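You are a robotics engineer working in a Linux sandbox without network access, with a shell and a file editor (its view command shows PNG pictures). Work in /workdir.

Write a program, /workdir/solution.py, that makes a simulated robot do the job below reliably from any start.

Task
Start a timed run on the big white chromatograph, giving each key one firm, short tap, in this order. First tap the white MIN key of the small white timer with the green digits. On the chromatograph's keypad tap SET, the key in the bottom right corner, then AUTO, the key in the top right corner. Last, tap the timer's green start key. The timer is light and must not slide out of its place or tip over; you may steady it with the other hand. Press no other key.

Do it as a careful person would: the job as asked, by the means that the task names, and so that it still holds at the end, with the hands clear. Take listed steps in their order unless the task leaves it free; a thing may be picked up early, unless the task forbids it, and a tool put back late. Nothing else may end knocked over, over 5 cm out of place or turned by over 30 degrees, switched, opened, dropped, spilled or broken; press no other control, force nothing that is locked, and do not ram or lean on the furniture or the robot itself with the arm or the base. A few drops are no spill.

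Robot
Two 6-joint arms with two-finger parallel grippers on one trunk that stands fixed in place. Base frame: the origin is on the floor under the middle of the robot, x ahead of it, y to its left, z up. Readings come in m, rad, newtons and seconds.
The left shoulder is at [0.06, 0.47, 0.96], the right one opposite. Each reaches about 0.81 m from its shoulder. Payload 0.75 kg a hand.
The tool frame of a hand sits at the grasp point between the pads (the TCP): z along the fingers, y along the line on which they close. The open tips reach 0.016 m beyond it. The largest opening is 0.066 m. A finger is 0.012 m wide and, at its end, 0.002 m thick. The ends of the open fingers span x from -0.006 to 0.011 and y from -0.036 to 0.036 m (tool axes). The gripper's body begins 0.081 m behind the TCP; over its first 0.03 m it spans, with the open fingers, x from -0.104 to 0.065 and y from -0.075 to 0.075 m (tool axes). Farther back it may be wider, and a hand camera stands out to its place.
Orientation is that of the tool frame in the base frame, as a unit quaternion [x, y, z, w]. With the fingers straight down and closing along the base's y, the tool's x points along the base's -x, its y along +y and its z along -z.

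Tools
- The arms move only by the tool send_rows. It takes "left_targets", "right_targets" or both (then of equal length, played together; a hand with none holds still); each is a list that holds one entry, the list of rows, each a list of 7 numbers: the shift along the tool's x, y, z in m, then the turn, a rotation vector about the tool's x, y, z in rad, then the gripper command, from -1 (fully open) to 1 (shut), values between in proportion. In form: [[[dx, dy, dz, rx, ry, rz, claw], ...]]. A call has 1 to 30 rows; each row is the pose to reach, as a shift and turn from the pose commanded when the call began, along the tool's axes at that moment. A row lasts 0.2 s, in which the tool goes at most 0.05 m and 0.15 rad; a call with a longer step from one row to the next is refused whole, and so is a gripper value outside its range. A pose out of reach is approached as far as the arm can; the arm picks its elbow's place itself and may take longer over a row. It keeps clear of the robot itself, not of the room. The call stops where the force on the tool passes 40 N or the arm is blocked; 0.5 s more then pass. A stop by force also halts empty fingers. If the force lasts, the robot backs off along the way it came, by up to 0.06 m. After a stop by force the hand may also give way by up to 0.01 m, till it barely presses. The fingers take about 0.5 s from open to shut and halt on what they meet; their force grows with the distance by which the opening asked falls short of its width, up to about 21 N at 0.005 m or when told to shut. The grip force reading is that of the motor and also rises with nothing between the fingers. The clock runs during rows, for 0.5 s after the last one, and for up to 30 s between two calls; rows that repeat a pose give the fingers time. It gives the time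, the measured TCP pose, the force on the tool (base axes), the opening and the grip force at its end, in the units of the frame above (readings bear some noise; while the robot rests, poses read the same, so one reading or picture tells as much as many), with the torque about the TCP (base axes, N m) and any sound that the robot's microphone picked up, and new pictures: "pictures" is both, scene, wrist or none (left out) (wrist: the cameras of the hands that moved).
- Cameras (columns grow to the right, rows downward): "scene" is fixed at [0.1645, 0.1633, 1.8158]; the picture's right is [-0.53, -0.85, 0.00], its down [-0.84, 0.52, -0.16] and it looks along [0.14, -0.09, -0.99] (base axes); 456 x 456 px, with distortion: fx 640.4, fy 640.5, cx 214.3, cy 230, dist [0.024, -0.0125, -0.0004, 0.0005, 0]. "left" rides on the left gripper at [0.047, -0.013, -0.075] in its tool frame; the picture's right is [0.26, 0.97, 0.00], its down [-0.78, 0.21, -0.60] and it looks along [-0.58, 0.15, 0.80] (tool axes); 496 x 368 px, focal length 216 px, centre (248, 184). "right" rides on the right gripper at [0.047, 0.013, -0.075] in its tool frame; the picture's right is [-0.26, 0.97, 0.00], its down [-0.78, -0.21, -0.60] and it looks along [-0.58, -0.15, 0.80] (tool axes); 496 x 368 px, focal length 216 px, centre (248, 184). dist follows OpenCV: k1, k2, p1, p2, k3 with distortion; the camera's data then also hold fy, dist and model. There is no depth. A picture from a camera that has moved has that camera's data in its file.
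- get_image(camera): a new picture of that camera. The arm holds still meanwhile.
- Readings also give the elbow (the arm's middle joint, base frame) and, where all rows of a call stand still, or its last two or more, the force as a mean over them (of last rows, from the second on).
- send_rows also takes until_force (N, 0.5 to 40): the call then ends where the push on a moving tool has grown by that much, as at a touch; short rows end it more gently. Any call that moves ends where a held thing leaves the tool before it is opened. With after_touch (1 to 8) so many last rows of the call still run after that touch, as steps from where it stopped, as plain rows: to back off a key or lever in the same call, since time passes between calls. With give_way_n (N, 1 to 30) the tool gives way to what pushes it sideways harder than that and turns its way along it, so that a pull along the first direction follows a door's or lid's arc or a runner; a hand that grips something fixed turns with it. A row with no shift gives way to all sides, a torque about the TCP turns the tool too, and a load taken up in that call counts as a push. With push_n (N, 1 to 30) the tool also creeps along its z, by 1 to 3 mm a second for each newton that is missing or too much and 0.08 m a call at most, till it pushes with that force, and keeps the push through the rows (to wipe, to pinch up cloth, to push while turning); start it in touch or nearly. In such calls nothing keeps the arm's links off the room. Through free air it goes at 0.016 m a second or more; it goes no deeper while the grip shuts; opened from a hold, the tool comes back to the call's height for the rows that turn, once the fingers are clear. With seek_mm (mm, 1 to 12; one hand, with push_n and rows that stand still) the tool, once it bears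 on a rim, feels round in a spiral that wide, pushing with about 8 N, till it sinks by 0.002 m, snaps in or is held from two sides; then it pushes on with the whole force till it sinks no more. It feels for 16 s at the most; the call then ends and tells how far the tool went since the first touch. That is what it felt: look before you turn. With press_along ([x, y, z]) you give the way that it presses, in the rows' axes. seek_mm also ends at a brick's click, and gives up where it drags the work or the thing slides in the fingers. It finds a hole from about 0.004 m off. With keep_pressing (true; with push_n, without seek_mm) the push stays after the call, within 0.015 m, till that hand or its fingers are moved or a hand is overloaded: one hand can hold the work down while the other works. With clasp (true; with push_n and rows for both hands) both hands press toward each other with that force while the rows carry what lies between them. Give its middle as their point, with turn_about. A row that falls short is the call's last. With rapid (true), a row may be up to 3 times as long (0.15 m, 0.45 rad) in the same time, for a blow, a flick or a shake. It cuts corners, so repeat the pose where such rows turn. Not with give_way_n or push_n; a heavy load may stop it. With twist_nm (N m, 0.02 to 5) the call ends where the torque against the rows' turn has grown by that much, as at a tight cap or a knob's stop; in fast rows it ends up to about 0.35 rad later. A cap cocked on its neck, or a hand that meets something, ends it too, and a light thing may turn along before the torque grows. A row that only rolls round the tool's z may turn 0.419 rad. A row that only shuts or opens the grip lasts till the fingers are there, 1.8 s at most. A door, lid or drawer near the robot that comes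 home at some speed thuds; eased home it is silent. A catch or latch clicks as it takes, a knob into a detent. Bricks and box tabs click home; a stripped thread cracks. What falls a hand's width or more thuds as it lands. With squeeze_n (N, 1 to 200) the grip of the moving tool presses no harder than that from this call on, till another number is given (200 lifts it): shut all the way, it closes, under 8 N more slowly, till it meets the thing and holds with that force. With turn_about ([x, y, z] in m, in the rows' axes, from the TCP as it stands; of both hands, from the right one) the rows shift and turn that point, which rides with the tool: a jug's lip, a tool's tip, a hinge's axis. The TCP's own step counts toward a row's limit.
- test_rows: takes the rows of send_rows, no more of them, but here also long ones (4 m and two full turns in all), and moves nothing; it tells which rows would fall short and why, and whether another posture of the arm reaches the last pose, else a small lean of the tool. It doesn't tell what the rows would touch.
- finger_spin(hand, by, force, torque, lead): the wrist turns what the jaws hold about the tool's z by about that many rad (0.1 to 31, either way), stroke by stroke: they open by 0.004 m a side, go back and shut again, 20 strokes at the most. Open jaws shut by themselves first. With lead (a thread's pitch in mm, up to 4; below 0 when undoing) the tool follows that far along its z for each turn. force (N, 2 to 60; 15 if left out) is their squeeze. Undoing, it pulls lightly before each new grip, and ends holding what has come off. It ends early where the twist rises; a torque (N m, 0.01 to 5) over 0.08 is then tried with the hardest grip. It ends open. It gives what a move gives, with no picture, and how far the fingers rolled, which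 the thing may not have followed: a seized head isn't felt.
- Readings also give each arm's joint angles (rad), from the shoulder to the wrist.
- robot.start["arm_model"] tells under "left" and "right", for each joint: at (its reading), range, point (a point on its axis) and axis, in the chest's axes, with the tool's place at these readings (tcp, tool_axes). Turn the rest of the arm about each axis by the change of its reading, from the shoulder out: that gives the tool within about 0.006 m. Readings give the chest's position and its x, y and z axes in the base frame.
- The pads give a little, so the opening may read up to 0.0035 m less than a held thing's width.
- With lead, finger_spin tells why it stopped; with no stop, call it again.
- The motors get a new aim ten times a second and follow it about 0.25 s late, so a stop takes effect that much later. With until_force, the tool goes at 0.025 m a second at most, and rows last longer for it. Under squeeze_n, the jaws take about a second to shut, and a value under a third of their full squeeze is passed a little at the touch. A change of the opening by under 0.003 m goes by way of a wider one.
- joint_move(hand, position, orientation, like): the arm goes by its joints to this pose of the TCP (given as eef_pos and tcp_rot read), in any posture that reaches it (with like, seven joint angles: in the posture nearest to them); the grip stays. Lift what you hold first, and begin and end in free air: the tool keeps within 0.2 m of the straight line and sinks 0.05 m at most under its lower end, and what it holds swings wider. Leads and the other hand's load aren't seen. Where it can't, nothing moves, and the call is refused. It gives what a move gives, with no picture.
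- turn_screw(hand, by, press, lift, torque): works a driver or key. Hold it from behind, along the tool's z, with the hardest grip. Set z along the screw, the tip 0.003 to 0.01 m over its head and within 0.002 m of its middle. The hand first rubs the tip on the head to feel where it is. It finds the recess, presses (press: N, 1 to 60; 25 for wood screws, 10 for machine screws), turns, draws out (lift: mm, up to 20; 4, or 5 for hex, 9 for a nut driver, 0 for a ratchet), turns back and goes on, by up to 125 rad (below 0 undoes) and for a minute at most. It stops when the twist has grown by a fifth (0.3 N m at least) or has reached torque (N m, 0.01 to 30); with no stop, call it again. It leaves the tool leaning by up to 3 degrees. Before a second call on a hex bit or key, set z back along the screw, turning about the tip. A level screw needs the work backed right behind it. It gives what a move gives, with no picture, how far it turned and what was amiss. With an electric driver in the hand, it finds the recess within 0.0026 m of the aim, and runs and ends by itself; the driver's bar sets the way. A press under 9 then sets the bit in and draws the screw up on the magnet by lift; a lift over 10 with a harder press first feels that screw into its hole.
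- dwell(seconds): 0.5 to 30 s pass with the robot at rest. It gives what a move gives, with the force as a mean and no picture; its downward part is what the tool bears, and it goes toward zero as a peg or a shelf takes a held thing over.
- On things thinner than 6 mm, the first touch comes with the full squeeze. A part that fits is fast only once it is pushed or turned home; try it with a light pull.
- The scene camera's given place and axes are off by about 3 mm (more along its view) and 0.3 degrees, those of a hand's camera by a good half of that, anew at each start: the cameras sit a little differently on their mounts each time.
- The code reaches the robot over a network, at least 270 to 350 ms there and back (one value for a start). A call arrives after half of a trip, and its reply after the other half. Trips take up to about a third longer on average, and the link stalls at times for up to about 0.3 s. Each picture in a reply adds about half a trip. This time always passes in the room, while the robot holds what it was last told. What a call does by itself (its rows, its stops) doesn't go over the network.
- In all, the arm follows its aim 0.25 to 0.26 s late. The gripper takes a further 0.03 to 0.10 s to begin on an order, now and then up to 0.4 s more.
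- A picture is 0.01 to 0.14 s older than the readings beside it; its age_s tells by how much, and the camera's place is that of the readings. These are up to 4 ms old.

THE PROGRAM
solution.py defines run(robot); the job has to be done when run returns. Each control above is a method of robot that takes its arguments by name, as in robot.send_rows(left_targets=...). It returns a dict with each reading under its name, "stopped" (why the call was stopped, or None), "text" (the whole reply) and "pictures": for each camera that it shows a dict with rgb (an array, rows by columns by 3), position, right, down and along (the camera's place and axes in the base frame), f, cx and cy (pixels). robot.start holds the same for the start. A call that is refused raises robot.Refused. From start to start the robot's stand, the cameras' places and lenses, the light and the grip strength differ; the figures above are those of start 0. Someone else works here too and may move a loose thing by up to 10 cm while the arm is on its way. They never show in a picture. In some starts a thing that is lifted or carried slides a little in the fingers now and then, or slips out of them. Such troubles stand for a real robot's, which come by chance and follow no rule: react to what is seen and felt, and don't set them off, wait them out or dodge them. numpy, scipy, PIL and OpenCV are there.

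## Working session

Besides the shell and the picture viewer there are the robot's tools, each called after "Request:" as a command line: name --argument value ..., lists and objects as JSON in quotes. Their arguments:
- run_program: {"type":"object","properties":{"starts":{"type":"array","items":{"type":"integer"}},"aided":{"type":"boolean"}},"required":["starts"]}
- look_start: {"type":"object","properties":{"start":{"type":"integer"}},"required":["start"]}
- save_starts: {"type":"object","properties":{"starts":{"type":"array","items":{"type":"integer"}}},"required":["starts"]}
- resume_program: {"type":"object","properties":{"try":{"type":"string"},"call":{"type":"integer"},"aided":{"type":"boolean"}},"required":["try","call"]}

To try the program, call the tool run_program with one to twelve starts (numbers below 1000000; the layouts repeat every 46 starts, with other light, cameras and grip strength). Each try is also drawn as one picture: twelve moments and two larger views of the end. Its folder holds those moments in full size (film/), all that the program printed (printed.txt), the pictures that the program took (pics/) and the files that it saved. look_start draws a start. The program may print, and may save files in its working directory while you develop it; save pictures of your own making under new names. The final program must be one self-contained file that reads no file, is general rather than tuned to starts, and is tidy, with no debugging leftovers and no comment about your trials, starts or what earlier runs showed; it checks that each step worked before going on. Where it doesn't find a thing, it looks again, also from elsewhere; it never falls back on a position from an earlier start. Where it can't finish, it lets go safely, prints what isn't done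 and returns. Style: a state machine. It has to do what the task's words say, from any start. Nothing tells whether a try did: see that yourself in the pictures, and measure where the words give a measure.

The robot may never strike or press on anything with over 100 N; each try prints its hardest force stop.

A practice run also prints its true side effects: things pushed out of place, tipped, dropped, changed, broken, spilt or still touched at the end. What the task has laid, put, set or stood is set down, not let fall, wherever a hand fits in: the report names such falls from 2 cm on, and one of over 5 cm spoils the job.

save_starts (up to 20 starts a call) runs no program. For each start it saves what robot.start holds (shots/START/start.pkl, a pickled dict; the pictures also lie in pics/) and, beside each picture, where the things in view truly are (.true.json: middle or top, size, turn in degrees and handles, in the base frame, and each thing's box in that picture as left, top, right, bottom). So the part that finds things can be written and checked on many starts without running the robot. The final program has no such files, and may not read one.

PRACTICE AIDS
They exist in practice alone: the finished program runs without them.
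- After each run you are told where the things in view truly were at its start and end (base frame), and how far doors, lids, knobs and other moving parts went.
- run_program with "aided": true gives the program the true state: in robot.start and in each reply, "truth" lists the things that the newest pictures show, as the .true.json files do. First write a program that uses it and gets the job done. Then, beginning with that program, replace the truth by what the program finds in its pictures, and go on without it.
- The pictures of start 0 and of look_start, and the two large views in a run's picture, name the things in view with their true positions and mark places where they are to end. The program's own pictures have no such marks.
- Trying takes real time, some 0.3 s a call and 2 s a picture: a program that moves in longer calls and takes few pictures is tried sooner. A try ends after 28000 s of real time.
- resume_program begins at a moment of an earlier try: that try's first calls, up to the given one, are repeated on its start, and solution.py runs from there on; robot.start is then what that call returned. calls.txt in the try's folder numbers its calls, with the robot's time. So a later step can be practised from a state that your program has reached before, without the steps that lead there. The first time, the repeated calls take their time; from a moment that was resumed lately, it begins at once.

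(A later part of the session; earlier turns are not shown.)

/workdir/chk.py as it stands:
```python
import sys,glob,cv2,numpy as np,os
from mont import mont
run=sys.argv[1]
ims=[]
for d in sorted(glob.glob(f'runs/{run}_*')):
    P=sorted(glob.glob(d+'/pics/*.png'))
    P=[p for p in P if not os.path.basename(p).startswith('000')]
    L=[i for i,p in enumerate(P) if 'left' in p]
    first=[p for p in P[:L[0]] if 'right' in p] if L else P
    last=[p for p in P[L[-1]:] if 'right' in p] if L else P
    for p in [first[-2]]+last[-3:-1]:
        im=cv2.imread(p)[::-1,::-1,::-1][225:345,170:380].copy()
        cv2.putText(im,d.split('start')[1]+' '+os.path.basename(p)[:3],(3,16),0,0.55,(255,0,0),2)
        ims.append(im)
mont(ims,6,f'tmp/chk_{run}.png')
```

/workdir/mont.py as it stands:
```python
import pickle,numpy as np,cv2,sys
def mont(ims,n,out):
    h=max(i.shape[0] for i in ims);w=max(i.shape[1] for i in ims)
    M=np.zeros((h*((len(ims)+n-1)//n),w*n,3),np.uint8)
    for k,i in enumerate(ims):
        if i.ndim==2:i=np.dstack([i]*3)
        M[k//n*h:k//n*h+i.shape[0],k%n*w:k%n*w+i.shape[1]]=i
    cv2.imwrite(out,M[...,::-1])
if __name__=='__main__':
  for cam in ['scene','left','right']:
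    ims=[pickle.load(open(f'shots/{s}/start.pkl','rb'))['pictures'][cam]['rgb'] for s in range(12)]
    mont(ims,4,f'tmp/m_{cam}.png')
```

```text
truly, at the start (base frame, m): timer min key middle [0.501, -0.05, 0.738], slid to -0.0 (shut 0.0, open 0.002); set key on the white chromatograph middle [0.432, 0.138, 0.837], slid to -0.0 (shut 0.0, open 0.002); auto key on the white chromatograph middle [0.432, 0.138, 1.017], slid to -0.0 (shut 0.0, open 0.002); timer start key middle [0.501, -0.08, 0.738], slid to -0.0 (shut 0.0, open 0.002); start key on the white chromatograph middle [0.432, 0.23, 1.017], slid to -0.0 (shut 0.0, open 0.002); stop key on the white chromatograph middle [0.432, 0.184, 1.017], slid to -0.0 (shut 0.0, open 0.002); heat key on the white chromatograph middle [0.432, 0.23, 0.981], slid to -0.0 (shut 0.0, open 0.002); cool key on the white chromatograph middle [0.432, 0.184, 0.981], slid to -0.0 (shut 0.0, open 0.002); ignite key on the white chromatograph middle [0.432, 0.138, 0.981], slid to -0.0 (shut 0.0, open 0.002); seven key on the white chromatograph middle [0.432, 0.23, 0.945], slid to -0.0 (shut 0.0, open 0.002); eight key on the white chromatograph middle [0.432, 0.184, 0.945], slid to -0.0 (shut 0.0, open 0.002); nine key on the white chromatograph middle [0.432, 0.138, 0.945], slid to -0.0 (shut 0.0, open 0.002); four key on the white chromatograph middle [0.432, 0.23, 0.909], slid to -0.0 (shut 0.0, open 0.002); five key on the white chromatograph middle [0.432, 0.184, 0.909], slid to -0.0 (shut 0.0, open 0.002); six key on the white chromatograph middle [0.432, 0.138, 0.909], slid to -0.0 (shut 0.0, open 0.002); sampler carousel middle [0.54, 0.185, 1.214], turned to 0.0 degrees (shut 0.0, open 360.0)
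truly, at the end (base frame, m): timer min key middle [0.502, -0.05, 0.738], slid to -0.0 (shut 0.0, open 0.002); set key on the white chromatograph middle [0.432, 0.138, 0.837], slid to -0.0 (shut 0.0, open 0.002); auto key on the white chromatograph middle [0.432, 0.138, 1.017], slid to -0.0 (shut 0.0, open 0.002); timer start key middle [0.501, -0.08, 0.738], slid to -0.0 (shut 0.0, open 0.002); start key on the white chromatograph middle [0.432, 0.23, 1.017], slid to -0.0 (shut 0.0, open 0.002); heat key on the white chromatograph middle [0.432, 0.23, 0.981], slid to -0.0 (shut 0.0, open 0.002); stop key on the white chromatograph middle [0.432, 0.184, 1.017], slid to -0.0 (shut 0.0, open 0.002); cool key on the white chromatograph middle [0.432, 0.184, 0.981], slid to -0.0 (shut 0.0, open 0.002); seven key on the white chromatograph middle [0.432, 0.23, 0.945], slid to -0.0 (shut 0.0, open 0.002); eight key on the white chromatograph middle [0.432, 0.184, 0.945], slid to -0.0 (shut 0.0, open 0.002); ignite key on the white chromatograph middle [0.432, 0.138, 0.981], slid to -0.0 (shut 0.0, open 0.002); nine key on the white chromatograph middle [0.432, 0.138, 0.945], slid to -0.0 (shut 0.0, open 0.002); four key on the white chromatograph middle [0.432, 0.23, 0.909], slid to -0.0 (shut 0.0, open 0.002); five key on the white chromatograph middle [0.432, 0.184, 0.909], slid to -0.0 (shut 0.0, open 0.002); six key on the white chromatograph middle [0.432, 0.138, 0.909], slid to -0.0 (shut 0.0, open 0.002); one key on the white chromatograph middle [0.432, 0.23, 0.873], slid to -0.0 (shut 0.0, open 0.002)
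truly, parts that move: timer min key slides from 0 (shut) to 2 (open) mm: -0 at the start, -0 to -0 on the way, -0 at the end; set key on the white chromatograph slides from 0 (shut) to 2 (open) mm: -0 at the start, -0 to -0 on the way, -0 at the end; auto key on the white chromatograph slides from 0 (shut) to 2 (open) mm: -0 at the start, -0 to -0 on the way, -0 at the end; timer start key slides from 0 (shut) to 2 (open) mm: -0 at the start, -0 to -0 on the way, -0 at the end; start key on the white chromatograph slides from 0 (shut) to 2 (open) mm: -0 at the start, -0 to -0 on the way, -0 at the end; stop key on the white chromatograph slides from 0 (shut) to 2 (open) mm: -0 at the start, -0 to -0 on the way, -0 at the end; heat key on the white chromatograph slides from 0 (shut) to 2 (open) mm: -0 at the start, -0 to -0 on the way, -0 at the end; cool key on the white chromatograph slides from 0 (shut) to 2 (open) mm: -0 at the start, -0 to -0 on the way, -0 at the end

start 429: the program ran to its end; ended at 80 s after 31 calls; force stops 0; side effects: none; picture: runs/048_start429/film.png
truly, at the start (base frame, m): timer min key middle [0.501, 0.0, 0.738], slid to -0.0 (shut 0.0, open 0.002); set key on the white chromatograph middle [0.432, 0.188, 0.837], slid to -0.0 (shut 0.0, open 0.002); auto key on the white chromatograph middle [0.432, 0.188, 1.017], slid to -0.0 (shut 0.0, open 0.002); timer start key middle [0.501, -0.03, 0.738], slid to -0.0 (shut 0.0, open 0.002); stop key on the white chromatograph middle [0.432, 0.234, 1.017], slid to -0.0 (shut 0.0, open 0.002); start key on the white chromatograph middle [0.432, 0.28, 1.017], slid to -0.0 (shut 0.0, open 0.002); cool key on the white chromatograph middle [0.432, 0.234, 0.981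], slid to -0.0 (shut 0.0, open 0.002); ignite key on the white chromatograph middle [0.432, 0.188, 0.981], slid to -0.0 (shut 0.0, open 0.002); heat key on the white chromatograph middle [0.432, 0.28, 0.981], slid to -0.0 (shut 0.0, open 0.002); eight key on the white chromatograph middle [0.432, 0.234, 0.945], slid to -0.0 (shut 0.0, open 0.002); nine key on the white chromatograph middle [0.432, 0.188, 0.945], slid to -0.0 (shut 0.0, open 0.002); seven key on the white chromatograph middle [0.432, 0.28, 0.945], slid to -0.0 (shut 0.0, open 0.002); wash vial middle [0.505, 0.2, 1.223], turned -91.0 degrees; disc tray middle [0.502, -0.573, 1.04], slid to 0.0 (shut 0.0, open 0.145); five key on the white chromatograph middle [0.432, 0.234, 0.909], slid to -0.0 (shut 0.0, open 0.002); six key on the white chromatograph middle [0.432, 0.188, 0.909], slid to -0.0 (shut 0.0, open 0.002)
truly, at the end (base frame, m): timer min key middle [0.501, 0.0, 0.738], slid to -0.0 (shut 0.0, open 0.002); set key on the white chromatograph middle [0.432, 0.188, 0.837], slid to -0.0 (shut 0.0, open 0.002); auto key on the white chromatograph middle [0.432, 0.188, 1.017], slid to -0.0 (shut 0.0, open 0.002); timer start key middle [0.501, -0.03, 0.738], slid to -0.0 (shut 0.0, open 0.002); start key on the white chromatograph middle [0.432, 0.28, 1.017], slid to -0.0 (shut 0.0, open 0.002); stop key on the white chromatograph middle [0.432, 0.234, 1.017], slid to -0.0 (shut 0.0, open 0.002); heat key on the white chromatograph middle [0.432, 0.28, 0.981], slid to -0.0 (shut 0.0, open 0.002); cool key on the white chromatograph middle [0.432, 0.234, 0.981], slid to -0.0 (shut 0.0, open 0.002); seven key on the white chromatograph middle [0.432, 0.28, 0.945], slid to -0.0 (shut 0.0, open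 0.002); eight key on the white chromatograph middle [0.432, 0.234, 0.945], slid to -0.0 (shut 0.0, open 0.002); ignite key on the white chromatograph middle [0.432, 0.188, 0.981], slid to -0.0 (shut 0.0, open 0.002); nine key on the white chromatograph middle [0.432, 0.188, 0.945], slid to -0.0 (shut 0.0, open 0.002); four key on the white chromatograph middle [0.432, 0.28, 0.909], slid to -0.0 (shut 0.0, open 0.002); five key on the white chromatograph middle [0.432, 0.234, 0.909], slid to -0.0 (shut 0.0, open 0.002); six key on the white chromatograph middle [0.432, 0.188, 0.909], slid to -0.0 (shut 0.0, open 0.002); one key on the white chromatograph middle [0.432, 0.28, 0.873], slid to -0.0 (shut 0.0, open 0.002)
truly, parts that move: timer min key slides from 0 (shut) to 2 (open) mm: -0 at the start, -0 to -0 on the way, -0 at the end; set key on the white chromatograph slides from 0 (shut) to 2 (open) mm: -0 at the start, -0 to -0 on the way, -0 at the end; auto key on the white chromatograph slides from 0 (shut) to 2 (open) mm: -0 at the start, -0 to -0 on the way, -0 at the end; timer start key slides from 0 (shut) to 2 (open) mm: -0 at the start, -0 to -0 on the way, -0 at the end; stop key on the white chromatograph slides from 0 (shut) to 2 (open) mm: -0 at the start, -0 to -0 on the way, -0 at the end; start key on the white chromatograph slides from 0 (shut) to 2 (open) mm: -0 at the start, -0 to -0 on the way, -0 at the end; cool key on the white chromatograph slides from 0 (shut) to 2 (open) mm: -0 at the start, -0 to -0 on the way, -0 at the end; ignite key on the white chromatograph slides from 0 (shut) to 2 (open) mm: -0 at the start, -0 to -0 on the way, -0 at the end

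start 430: the program ran to its end; ended at 74 s after 29 calls; force stops 0; side effects: none; picture: runs/048_start430/film.png
truly, at the start (base frame, m): timer min key middle [0.551, -0.05, 0.738], slid to -0.0 (shut 0.0, open 0.002); set key on the white chromatograph middle [0.482, 0.138, 0.837], slid to -0.0 (shut 0.0, open 0.002); auto key on the white chromatograph middle [0.482, 0.138, 1.017], slid to -0.0 (shut 0.0, open 0.002); timer start key middle [0.551, -0.08, 0.738], slid to -0.0 (shut 0.0, open 0.002); stop key on the white chromatograph middle [0.482, 0.184, 1.017], slid to -0.0 (shut 0.0, open 0.002); start key on the white chromatograph middle [0.482, 0.23, 1.017], slid to -0.0 (shut 0.0, open 0.002); cool key on the white chromatograph middle [0.482, 0.184, 0.981], slid to -0.0 (shut 0.0, open 0.002); ignite key on the white chromatograph middle [0.482, 0.138, 0.981], slid to -0.0 (shut 0.0, open 0.002); heat key on the white chromatograph middle [0.482, 0.23, 0.981], slid to -0.0 (shut 0.0, open 0.002); eight key on the white chromatograph middle [0.482, 0.184, 0.945], slid to -0.0 (shut 0.0, open 0.002); nine key on the white chromatograph middle [0.482, 0.138, 0.945], slid to -0.0 (shut 0.0, open 0.002); seven key on the white chromatograph middle [0.482, 0.23, 0.945], slid to -0.0 (shut 0.0, open 0.002); five key on the white chromatograph middle [0.482, 0.184, 0.909], slid to -0.0 (shut 0.0, open 0.002); six key on the white chromatograph middle [0.482, 0.138, 0.909], slid to -0.0 (shut 0.0, open 0.002); four key on the white chromatograph middle [0.482, 0.23, 0.909], slid to -0.0 (shut 0.0, open 0.002); sampler carousel middle [0.59, 0.185, 1.214], turned to 0.0 degrees (shut 0.0, open 360.0)
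truly, at the end (base frame, m): timer min key middle [0.551, -0.05, 0.738], slid to -0.0 (shut 0.0, open 0.002); set key on the white chromatograph middle [0.482, 0.138, 0.837], slid to -0.0 (shut 0.0, open 0.002); auto key on the white chromatograph middle [0.482, 0.138, 1.017], slid to -0.0 (shut 0.0, open 0.002); timer start key middle [0.551, -0.08, 0.738], slid to -0.0 (shut 0.0, open 0.002); stop key on the white chromatograph middle [0.482, 0.184, 1.017], slid to -0.0 (shut 0.0, open 0.002); cool key on the white chromatograph middle [0.482, 0.184, 0.981], slid to -0.0 (shut 0.0, open 0.002); start key on the white chromatograph middle [0.482, 0.23, 1.017], slid to -0.0 (shut 0.0, open 0.002); heat key on the white chromatograph middle [0.482, 0.23, 0.981], slid to -0.0 (shut 0.0, open 0.002); ignite key on the white chromatograph middle [0.482, 0.138, 0.981], slid to -0.0 (shut 0.0, open 0.002); eight key on the white chromatograph middle [0.482, 0.184, 0.945], slid to -0.0 (shut 0.0, open 0.002); seven key on the white chromatograph middle [0.482, 0.23, 0.945], slid to -0.0 (shut 0.0, open 0.002); nine key on the white chromatograph middle [0.482, 0.138, 0.945], slid to -0.0 (shut 0.0, open 0.002); five key on the white chromatograph middle [0.482, 0.184, 0.909], slid to -0.0 (shut 0.0, open 0.002); four key on the white chromatograph middle [0.482, 0.23, 0.909], slid to -0.0 (shut 0.0, open 0.002); six key on the white chromatograph middle [0.482, 0.138, 0.909], slid to -0.0 (shut 0.0, open 0.002); two key on the white chromatograph middle [0.482, 0.184, 0.873], slid to -0.0 (shut 0.0, open 0.002)
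truly, parts that move: timer min key slides from 0 (shut) to 2 (open) mm: -0 at the start, -0 to -0 on the way, -0 at the end; set key on the white chromatograph slides from 0 (shut) to 2 (open) mm: -0 at the start, -0 to -0 on the way, -0 at the end; auto key on the white chromatograph slides from 0 (shut) to 2 (open) mm: -0 at the start, -0 to -0 on the way, -0 at the end; timer start key slides from 0 (shut) to 2 (open) mm: -0 at the start, -0 to -0 on the way, -0 at the end; stop key on the white chromatograph slides from 0 (shut) to 2 (open) mm: -0 at the start, -0 to -0 on the way, -0 at the end; start key on the white chromatograph slides from 0 (shut) to 2 (open) mm: -0 at the start, -0 to -0 on the way, -0 at the end; cool key on the white chromatograph slides from 0 (shut) to 2 (open) mm: -0 at the start, -0 to -0 on the way, -0 at the end; ignite key on the white chromatograph slides from 0 (shut) to 2 (open) mm: -0 at the start, -0 to -0 on the way, -0 at the end

start 431: the program ran to its end; ended at 73 s after 29 calls; force stops 0; side effects: none; picture: runs/048_start431/film.png
truly, at the start (base frame, m): timer min key middle [0.501, -0.05, 0.738], slid to -0.0 (shut 0.0, open 0.002); set key on the white chromatograph middle [0.432, 0.138, 0.837], slid to -0.0 (shut 0.0, open 0.002); auto key on the white chromatograph middle [0.432, 0.138, 1.017], slid to -0.0 (shut 0.0, open 0.002); timer start key middle [0.501, -0.08, 0.738], slid to -0.0 (shut 0.0, open 0.002); stop key on the white chromatograph middle [0.432, 0.184, 1.017], slid to -0.0 (shut 0.0, open 0.002); start key on the white chromatograph middle [0.432, 0.23, 1.017], slid to -0.0 (shut 0.0, open 0.002); cool key on the white chromatograph middle [0.432, 0.184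, 0.981], slid to -0.0 (shut 0.0, open 0.002); ignite key on the white chromatograph middle [0.432, 0.138, 0.981], slid to -0.0 (shut 0.0, open 0.002); heat key on the white chromatograph middle [0.432, 0.23, 0.981], slid to -0.0 (shut 0.0, open 0.002); eight key on the white chromatograph middle [0.432, 0.184, 0.945], slid to -0.0 (shut 0.0, open 0.002); nine key on the white chromatograph middle [0.432, 0.138, 0.945], slid to -0.0 (shut 0.0, open 0.002); seven key on the white chromatograph middle [0.432, 0.23, 0.945], slid to -0.0 (shut 0.0, open 0.002); five key on the white chromatograph middle [0.432, 0.184, 0.909], slid to -0.0 (shut 0.0, open 0.002); six key on the white chromatograph middle [0.432, 0.138, 0.909], slid to -0.0 (shut 0.0, open 0.002); four key on the white chromatograph middle [0.432, 0.23, 0.909], slid to -0.0 (shut 0.0, open 0.002); sampler carousel middle [0.54, 0.185, 1.214], turned to 0.0 degrees (shut 0.0, open 360.0)
truly, at the end (base frame, m): timer min key middle [0.501, -0.05, 0.738], slid to -0.0 (shut 0.0, open 0.002); set key on the white chromatograph middle [0.432, 0.138, 0.837], slid to -0.0 (shut 0.0, open 0.002); auto key on the white chromatograph middle [0.432, 0.138, 1.017], slid to -0.0 (shut 0.0, open 0.002); timer start key middle [0.501, -0.08, 0.738], slid to -0.0 (shut 0.0, open 0.002); stop key on the white chromatograph middle [0.432, 0.184, 1.017], slid to -0.0 (shut 0.0, open 0.002); start key on the white chromatograph middle [0.432, 0.23, 1.017], slid to -0.0 (shut 0.0, open 0.002); cool key on the white chromatograph middle [0.432, 0.184, 0.981], slid to -0.0 (shut 0.0, open 0.002); heat key on the white chromatograph middle [0.432, 0.23, 0.981], slid to -0.0 (shut 0.0, open 0.002); eight key on the white chromatograph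 middle [0.432, 0.184, 0.945], slid to -0.0 (shut 0.0, open 0.002); seven key on the white chromatograph middle [0.432, 0.23, 0.945], slid to -0.0 (shut 0.0, open 0.002); ignite key on the white chromatograph middle [0.432, 0.138, 0.981], slid to -0.0 (shut 0.0, open 0.002); nine key on the white chromatograph middle [0.432, 0.138, 0.945], slid to -0.0 (shut 0.0, open 0.002); five key on the white chromatograph middle [0.432, 0.184, 0.909], slid to -0.0 (shut 0.0, open 0.002); four key on the white chromatograph middle [0.432, 0.23, 0.909], slid to -0.0 (shut 0.0, open 0.002); six key on the white chromatograph middle [0.432, 0.138, 0.909], slid to -0.0 (shut 0.0, open 0.002); two key on the white chromatograph middle [0.432, 0.184, 0.873], slid to -0.0 (shut 0.0, open 0.002)
truly, parts that move: timer min key slides from 0 (shut) to 2 (open) mm: -0 at the start, -0 to -0 on the way, -0 at the end; set key on the white chromatograph slides from 0 (shut) to 2 (open) mm: -0 at the start, -0 to -0 on the way, -0 at the end; auto key on the white chromatograph slides from 0 (shut) to 2 (open) mm: -0 at the start, -0 to -0 on the way, -0 at the end; timer start key slides from 0 (shut) to 2 (open) mm: -0 at the start, -0 to -0 on the way, -0 at the end; stop key on the white chromatograph slides from 0 (shut) to 2 (open) mm: -0 at the start, -0 to -0 on the way, -0 at the end; start key on the white chromatograph slides from 0 (shut) to 2 (open) mm: -0 at the start, -0 to -0 on the way, -0 at the end; cool key on the white chromatograph slides from 0 (shut) to 2 (open) mm: -0 at the start, -0 to -0 on the way, -0 at the end; ignite key on the white chromatograph slides from 0 (shut) to 2 (open) mm: -0 at the start, -0 to -0 on the way, -0 at the end

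start 432: the program ran to its end; ended at 79 s after 30 calls; force stops 0; side effects: none; picture: runs/048_start432/film.png
truly, at the start (base frame, m): timer min key middle [0.501, 0.0, 0.738], slid to -0.0 (shut 0.0, open 0.002); set key on the white chromatograph middle [0.432, 0.188, 0.837], slid to -0.0 (shut 0.0, open 0.002); auto key on the white chromatograph middle [0.432, 0.188, 1.017], slid to -0.0 (shut 0.0, open 0.002); timer start key middle [0.501, -0.03, 0.738], slid to -0.0 (shut 0.0, open 0.002); stop key on the white chromatograph middle [0.432, 0.234, 1.017], slid to -0.0 (shut 0.0, open 0.002); start key on the white chromatograph middle [0.432, 0.28, 1.017], slid to -0.0 (shut 0.0, open 0.002); cool key on the white chromatograph middle [0.432, 0.234, 0.981], slid to -0.0 (shut 0.0, open 0.002); heat key on the white chromatograph middle [0.432, 0.28, 0.981], slid to -0.0 (shut 0.0, open 0.002); ignite key on the white chromatograph middle [0.432, 0.188, 0.981], slid to -0.0 (shut 0.0, open 0.002); eight key on the white chromatograph middle [0.432, 0.234, 0.945], slid to -0.0 (shut 0.0, open 0.002); seven key on the white chromatograph middle [0.432, 0.28, 0.945], slid to -0.0 (shut 0.0, open 0.002); wash vial middle [0.505, 0.2, 1.223], turned -91.0 degrees; nine key on the white chromatograph middle [0.432, 0.188, 0.945], slid to -0.0 (shut 0.0, open 0.002); sampler carousel middle [0.54, 0.235, 1.214], turned to 0.0 degrees (shut 0.0, open 360.0); five key on the white chromatograph middle [0.432, 0.234, 0.909], slid to -0.0 (shut 0.0, open 0.002); four key on the white chromatograph middle [0.432, 0.28, 0.909], slid to -0.0 (shut 0.0, open 0.002)
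truly, at the end (base frame, m): timer min key middle [0.501, 0.0, 0.738], slid to -0.0 (shut 0.0, open 0.002); set key on the white chromatograph middle [0.432, 0.188, 0.837], slid to -0.0 (shut 0.0, open 0.002); auto key on the white chromatograph middle [0.432, 0.188, 1.017], slid to -0.0 (shut 0.0, open 0.002); timer start key middle [0.501, -0.03, 0.738], slid to -0.0 (shut 0.0, open 0.002); stop key on the white chromatograph middle [0.432, 0.234, 1.017], slid to -0.0 (shut 0.0, open 0.002); start key on the white chromatograph middle [0.432, 0.28, 1.017], slid to -0.0 (shut 0.0, open 0.002); cool key on the white chromatograph middle [0.432, 0.234, 0.981], slid to -0.0 (shut 0.0, open 0.002); heat key on the white chromatograph middle [0.432, 0.28, 0.981], slid to -0.0 (shut 0.0, open 0.002); eight key on the white chromatograph middle [0.432, 0.234, 0.945], slid to -0.0 (shut 0.0, open 0.002); ignite key on the white chromatograph middle [0.432, 0.188, 0.981], slid to -0.0 (shut 0.0, open 0.002); seven key on the white chromatograph middle [0.432, 0.28, 0.945], slid to -0.0 (shut 0.0, open 0.002); nine key on the white chromatograph middle [0.432, 0.188, 0.945], slid to -0.0 (shut 0.0, open 0.002); five key on the white chromatograph middle [0.432, 0.234, 0.909], slid to -0.0 (shut 0.0, open 0.002); four key on the white chromatograph middle [0.432, 0.28, 0.909], slid to -0.0 (shut 0.0, open 0.002); six key on the white chromatograph middle [0.432, 0.188, 0.909], slid to -0.0 (shut 0.0, open 0.002); two key on the white chromatograph middle [0.432, 0.234, 0.873], slid to -0.0 (shut 0.0, open 0.002)
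truly, parts that move: timer min key slides from 0 (shut) to 2 (open) mm: -0 at the start, -0 to -0 on the way, -0 at the end; set key on the white chromatograph slides from 0 (shut) to 2 (open) mm: -0 at the start, -0 to -0 on the way, -0 at the end; auto key on the white chromatograph slides from 0 (shut) to 2 (open) mm: -0 at the start, -0 to -0 on the way, -0 at the end; timer start key slides from 0 (shut) to 2 (open) mm: -0 at the start, -0 to -0 on the way, -0 at the end; stop key on the white chromatograph slides from 0 (shut) to 2 (open) mm: -0 at the start, -0 to -0 on the way, -0 at the end; start key on the white chromatograph slides from 0 (shut) to 2 (open) mm: -0 at the start, -0 to -0 on the way, -0 at the end; cool key on the white chromatograph slides from 0 (shut) to 2 (open) mm: -0 at the start, -0 to -0 on the way, -0 at the end; heat key on the white chromatograph slides from 0 (shut) to 2 (open) mm: -0 at the start, -0 to -0 on the way, -0 at the end

start 433: the program ran to its end; ended at 73 s after 29 calls; force stops 0; side effects: none; picture: runs/048_start433/film.png
truly, at the start (base frame, m): timer min key middle [0.551, -0.05, 0.738], slid to -0.0 (shut 0.0, open 0.002); set key on the white chromatograph middle [0.482, 0.138, 0.837], slid to -0.0 (shut 0.0, open 0.002); auto key on the white chromatograph middle [0.482, 0.138, 1.017], slid to -0.0 (shut 0.0, open 0.002); timer start key middle [0.551, -0.08, 0.738], slid to -0.0 (shut 0.0, open 0.002); stop key on the white chromatograph middle [0.482, 0.184, 1.017], slid to -0.0 (shut 0.0, open 0.002); start key on the white chromatograph middle [0.482, 0.23, 1.017], slid to -0.0 (shut 0.0, open 0.002); cool key on the white chromatograph middle [0.482, 0.184, 0.981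], slid to -0.0 (shut 0.0, open 0.002); heat key on the white chromatograph middle [0.482, 0.23, 0.981], slid to -0.0 (shut 0.0, open 0.002); ignite key on the white chromatograph middle [0.482, 0.138, 0.981], slid to -0.0 (shut 0.0, open 0.002); eight key on the white chromatograph middle [0.482, 0.184, 0.945], slid to -0.0 (shut 0.0, open 0.002); seven key on the white chromatograph middle [0.482, 0.23, 0.945], slid to -0.0 (shut 0.0, open 0.002); nine key on the white chromatograph middle [0.482, 0.138, 0.945], slid to -0.0 (shut 0.0, open 0.002); five key on the white chromatograph middle [0.482, 0.184, 0.909], slid to -0.0 (shut 0.0, open 0.002); four key on the white chromatograph middle [0.482, 0.23, 0.909], slid to -0.0 (shut 0.0, open 0.002); six key on the white chromatograph middle [0.482, 0.138, 0.909], slid to -0.0 (shut 0.0, open 0.002); sampler carousel middle [0.59, 0.185, 1.214], turned to 0.0 degrees (shut 0.0, open 360.0)
truly, at the end (base frame, m): timer min key middle [0.552, -0.05, 0.738], slid to -0.0 (shut 0.0, open 0.002); set key on the white chromatograph middle [0.482, 0.138, 0.837], slid to -0.0 (shut 0.0, open 0.002); auto key on the white chromatograph middle [0.482, 0.138, 1.017], slid to -0.0 (shut 0.0, open 0.002); timer start key middle [0.552, -0.08, 0.738], slid to -0.0 (shut 0.0, open 0.002); stop key on the white chromatograph middle [0.482, 0.184, 1.017], slid to -0.0 (shut 0.0, open 0.002); start key on the white chromatograph middle [0.482, 0.23, 1.017], slid to -0.0 (shut 0.0, open 0.002); cool key on the white chromatograph middle [0.482, 0.184, 0.981], slid to -0.0 (shut 0.0, open 0.002); heat key on the white chromatograph middle [0.482, 0.23, 0.981], slid to -0.0 (shut 0.0, open 0.002); ignite key on the white chromatograph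 middle [0.482, 0.138, 0.981], slid to -0.0 (shut 0.0, open 0.002); eight key on the white chromatograph middle [0.482, 0.184, 0.945], slid to -0.0 (shut 0.0, open 0.002); seven key on the white chromatograph middle [0.482, 0.23, 0.945], slid to -0.0 (shut 0.0, open 0.002); nine key on the white chromatograph middle [0.482, 0.138, 0.945], slid to -0.0 (shut 0.0, open 0.002); five key on the white chromatograph middle [0.482, 0.184, 0.909], slid to -0.0 (shut 0.0, open 0.002); four key on the white chromatograph middle [0.482, 0.23, 0.909], slid to -0.0 (shut 0.0, open 0.002); six key on the white chromatograph middle [0.482, 0.138, 0.909], slid to -0.0 (shut 0.0, open 0.002); two key on the white chromatograph middle [0.482, 0.184, 0.873], slid to -0.0 (shut 0.0, open 0.002)
truly, parts that move: timer min key slides from 0 (shut) to 2 (open) mm: -0 at the start, -0 to -0 on the way, -0 at the end; set key on the white chromatograph slides from 0 (shut) to 2 (open) mm: -0 at the start, -0 to -0 on the way, -0 at the end; auto key on the white chromatograph slides from 0 (shut) to 2 (open) mm: -0 at the start, -0 to -0 on the way, -0 at the end; timer start key slides from 0 (shut) to 2 (open) mm: -0 at the start, -0 to -0 on the way, -0 at the end; stop key on the white chromatograph slides from 0 (shut) to 2 (open) mm: -0 at the start, -0 to -0 on the way, -0 at the end; start key on the white chromatograph slides from 0 (shut) to 2 (open) mm: -0 at the start, -0 to -0 on the way, -0 at the end; cool key on the white chromatograph slides from 0 (shut) to 2 (open) mm: -0 at the start, -0 to -0 on the way, -0 at the end; heat key on the white chromatograph slides from 0 (shut) to 2 (open) mm: -0 at the start, -0 to -0 on the way, -0 at the end

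start 434: the program ran to its end; ended at 73 s after 29 calls; force stops 0; side effects: none; picture: runs/048_start434/film.png
truly, at the start (base frame, m): timer min key middle [0.501, -0.05, 0.738], slid to -0.0 (shut 0.0, open 0.002); set key on the white chromatograph middle [0.432, 0.138, 0.837], slid to -0.0 (shut 0.0, open 0.002); auto key on the white chromatograph middle [0.432, 0.138, 1.017], slid to -0.0 (shut 0.0, open 0.002); timer start key middle [0.501, -0.08, 0.738], slid to -0.0 (shut 0.0, open 0.002); stop key on the white chromatograph middle [0.432, 0.184, 1.017], slid to -0.0 (shut 0.0, open 0.002); start key on the white chromatograph middle [0.432, 0.23, 1.017], slid to -0.0 (shut 0.0, open 0.002); cool key on the white chromatograph middle [0.432, 0.184, 0.981], slid to -0.0 (shut 0.0, open 0.002); heat key on the white chromatograph middle [0.432, 0.23, 0.981], slid to -0.0 (shut 0.0, open 0.002); ignite key on the white chromatograph middle [0.432, 0.138, 0.981], slid to -0.0 (shut 0.0, open 0.002); eight key on the white chromatograph middle [0.432, 0.184, 0.945], slid to -0.0 (shut 0.0, open 0.002); seven key on the white chromatograph middle [0.432, 0.23, 0.945], slid to -0.0 (shut 0.0, open 0.002); nine key on the white chromatograph middle [0.432, 0.138, 0.945], slid to -0.0 (shut 0.0, open 0.002); wash vial middle [0.505, 0.15, 1.223], turned -91.0 degrees; five key on the white chromatograph middle [0.432, 0.184, 0.909], slid to -0.0 (shut 0.0, open 0.002); four key on the white chromatograph middle [0.432, 0.23, 0.909], slid to -0.0 (shut 0.0, open 0.002); six key on the white chromatograph middle [0.432, 0.138, 0.909], slid to -0.0 (shut 0.0, open 0.002)
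truly, at the end (base frame, m): timer min key middle [0.501, -0.05, 0.738], slid to -0.0 (shut 0.0, open 0.002); set key on the white chromatograph middle [0.432, 0.138, 0.837], slid to -0.0 (shut 0.0, open 0.002); auto key on the white chromatograph middle [0.432, 0.138, 1.017], slid to -0.0 (shut 0.0, open 0.002); timer start key middle [0.501, -0.08, 0.738], slid to -0.0 (shut 0.0, open 0.002); stop key on the white chromatograph middle [0.432, 0.184, 1.017], slid to -0.0 (shut 0.0, open 0.002); start key on the white chromatograph middle [0.432, 0.23, 1.017], slid to -0.0 (shut 0.0, open 0.002); cool key on the white chromatograph middle [0.432, 0.184, 0.981], slid to -0.0 (shut 0.0, open 0.002); heat key on the white chromatograph middle [0.432, 0.23, 0.981], slid to -0.0 (shut 0.0, open 0.002); ignite key on the white chromatograph middle [0.432, 0.138, 0.981], slid to -0.0 (shut 0.0, open 0.002); eight key on the white chromatograph middle [0.432, 0.184, 0.945], slid to -0.0 (shut 0.0, open 0.002); seven key on the white chromatograph middle [0.432, 0.23, 0.945], slid to -0.0 (shut 0.0, open 0.002); nine key on the white chromatograph middle [0.432, 0.138, 0.945], slid to -0.0 (shut 0.0, open 0.002); five key on the white chromatograph middle [0.432, 0.184, 0.909], slid to -0.0 (shut 0.0, open 0.002); four key on the white chromatograph middle [0.432, 0.23, 0.909], slid to -0.0 (shut 0.0, open 0.002); six key on the white chromatograph middle [0.432, 0.138, 0.909], slid to -0.0 (shut 0.0, open 0.002); two key on the white chromatograph middle [0.432, 0.184, 0.873], slid to -0.0 (shut 0.0, open 0.002)
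truly, parts that move: timer min key slides from 0 (shut) to 2 (open) mm: -0 at the start, -0 to -0 on the way, -0 at the end; set key on the white chromatograph slides from 0 (shut) to 2 (open) mm: -0 at the start, -0 to -0 on the way, -0 at the end; auto key on the white chromatograph slides from 0 (shut) to 2 (open) mm: -0 at the start, -0 to -0 on the way, -0 at the end; timer start key slides from 0 (shut) to 2 (open) mm: -0 at the start, -0 to -0 on the way, -0 at the end; stop key on the white chromatograph slides from 0 (shut) to 2 (open) mm: -0 at the start, -0 to -0 on the way, -0 at the end; start key on the white chromatograph slides from 0 (shut) to 2 (open) mm: -0 at the start, -0 to -0 on the way, -0 at the end; cool key on the white chromatograph slides from 0 (shut) to 2 (open) mm: -0 at the start, -0 to -0 on the way, -0 at the end; heat key on the white chromatograph slides from 0 (shut) to 2 (open) mm: -0 at the start, -0 to -0 on the way, -0 at the end
```

```bash
cd /workdir; python3 chk.py 048; cat runs/048_*/printed.txt; python3 - <<'EOF'
import glob,os
for d in sorted(glob.glob('runs/048_*')):
    P=sorted(os.path.basename(p) for p in glob.glob(d+'/pics/*.png') if not os.path.basename(p).startswith('000'))
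    t=[0]+[float(l.split()[1]) for l in open(d+'/calls.txt')]
    print(d[-3:],''.join(p[4] for p in P),'calls without picture',len(t)-1-len(P))
    if d[-3:] in('423','424','425'): print('   ',' '.join('%.1f'%(b-a) for a,b in zip(t,t[1:])))
EOF
grep -v 'send_rows$' runs/048_start42[34]/calls.txt
```

```text
423 rrrrrrrrllllllllllrrrrrrrr calls without picture 6
    6.2 1.6 2.9 2.7 2.7 2.0 1.7 2.0 2.0 3.0 5.7 4.7 2.2 2.0 1.9 1.1 2.9 2.6 2.1 2.0 2.0 2.1 2.2 3.0 2.5 2.7 1.9 1.8 1.7 2.2 1.9 2.9
424 rrrrrrrrrrrlllllllllllrrrrrrrr calls without picture 5
    4.6 2.7 2.7 1.9 1.8 1.7 2.0 2.4 1.9 1.7 1.7 2.0 3.0 5.6 3.3 4.5 2.1 1.9 1.8 2.8 2.6 2.4 1.9 1.9 2.0 2.2 3.0 2.5 2.6 1.9 1.7 1.7 2.0 1.8 2.8
425 rrrrrrrllllllllllrrrrrrrr calls without picture 4
    4.6 2.7 2.8 2.0 1.9 1.7 2.1 3.1 5.6 4.8 2.2 2.0 1.9 2.9 2.6 2.4 2.0 1.9 2.1 2.2 3.0 2.5 2.9 2.0 1.7 1.8 2.1 1.9 2.8
426 rrrrrrrllllllllllrrrrrrrr calls without picture 4
427 rrrrrrrllllllllllrrrrrrrr calls without picture 4
428 rrrrrrrllllllllllllrrrrrrrr calls without picture 4
429 srrrrrrrrllllllllllrrrrrrrr calls without picture 4
430 rrrrrrrllllllllllrrrrrrrr calls without picture 4
431 rrrrrrrllllllllllrrrrrrrr calls without picture 4
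432 rrrrrrrllllllllllrrrrrrrr calls without picture 5
433 rrrrrrrllllllllllrrrrrrrr calls without picture 4
434 rrrrrrrllllllllllrrrrrrrr calls without picture 4
```

View /workdir/tmp/chk_048.png

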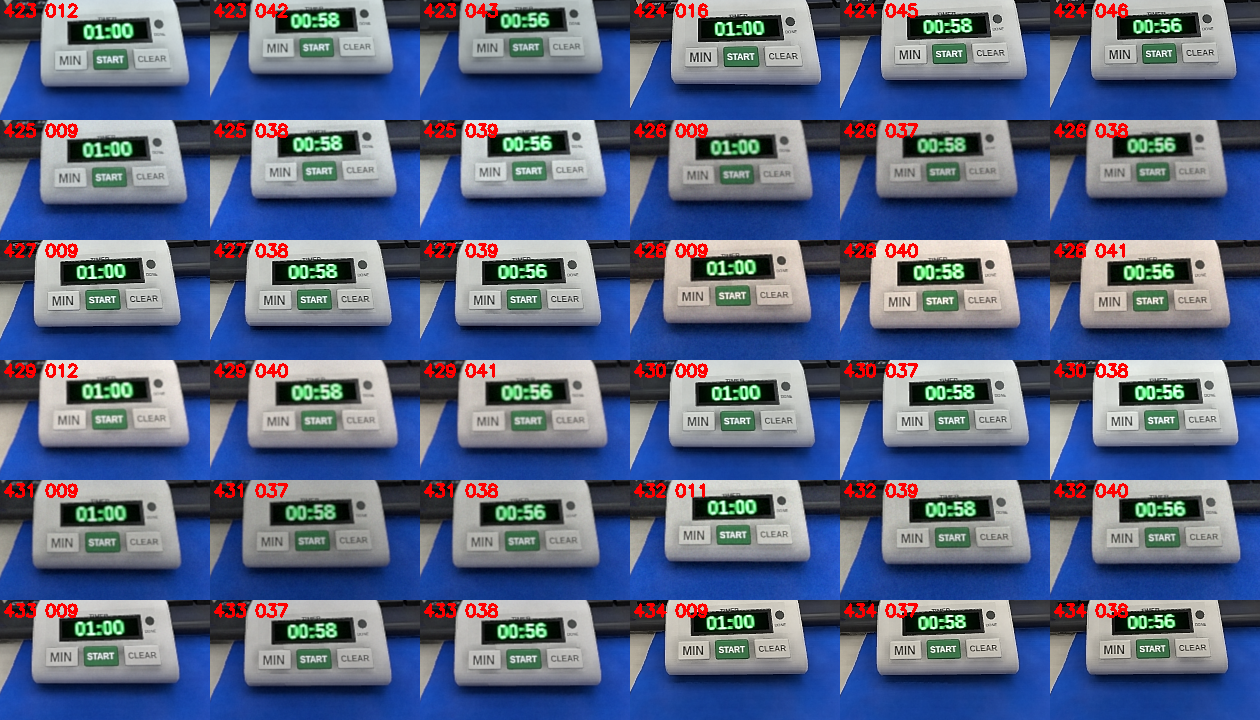

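```bash
cd /workdir; python3 - <<'EOF'
import glob,os,cv2
from mont import mont
ims=[]
def add(p,box,t):
    im=cv2.imread(p)[::-1,::-1,::-1][box].copy();cv2.putText(im,t,(3,14),0,0.5,(255,0,0),2);ims.append(im)
for d in sorted(glob.glob('runs/048_*')):
    L=[p for p in sorted(glob.glob(d+'/pics/*left.png'))]
    k=4 if d.endswith('428') else 3
    add(L[-7 if not d.endswith('428') else 5],slice(None),'') ;ims.pop()
    for p,t in((L[-7] if k==3 else L[5],'SET'),(L[-3],'AUTO')): add(p,(slice(130,260),slice(160,340)),d[-3:]+' '+t)
R=sorted(glob.glob('runs/048_start424/pics/*right.png'))
for i in(5,6,9,10): add(R[i],(slice(225,355),slice(185,365)) if i in(6,10) else (slice(130,260),slice(160,340)),'424 #%d'%i)
mont(ims,7,'tmp/keys_048.png')
EOF
cmp solution.py final_v48.py && echo same; grep -n 'open(\|pickle\|truth' solution.py
```

```text
same
```

View /workdir/tmp/keys_048.png

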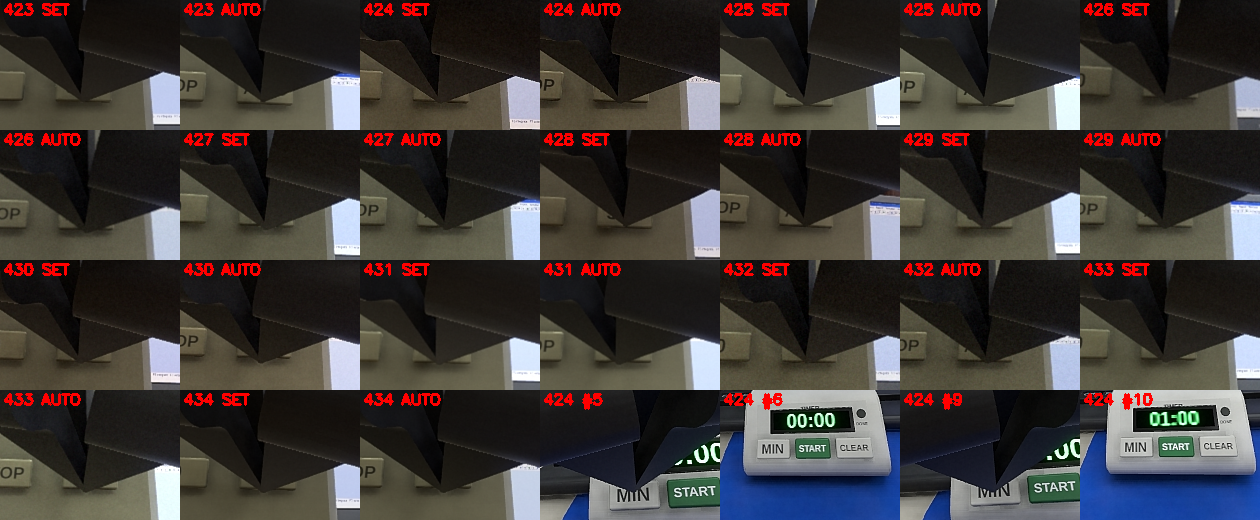

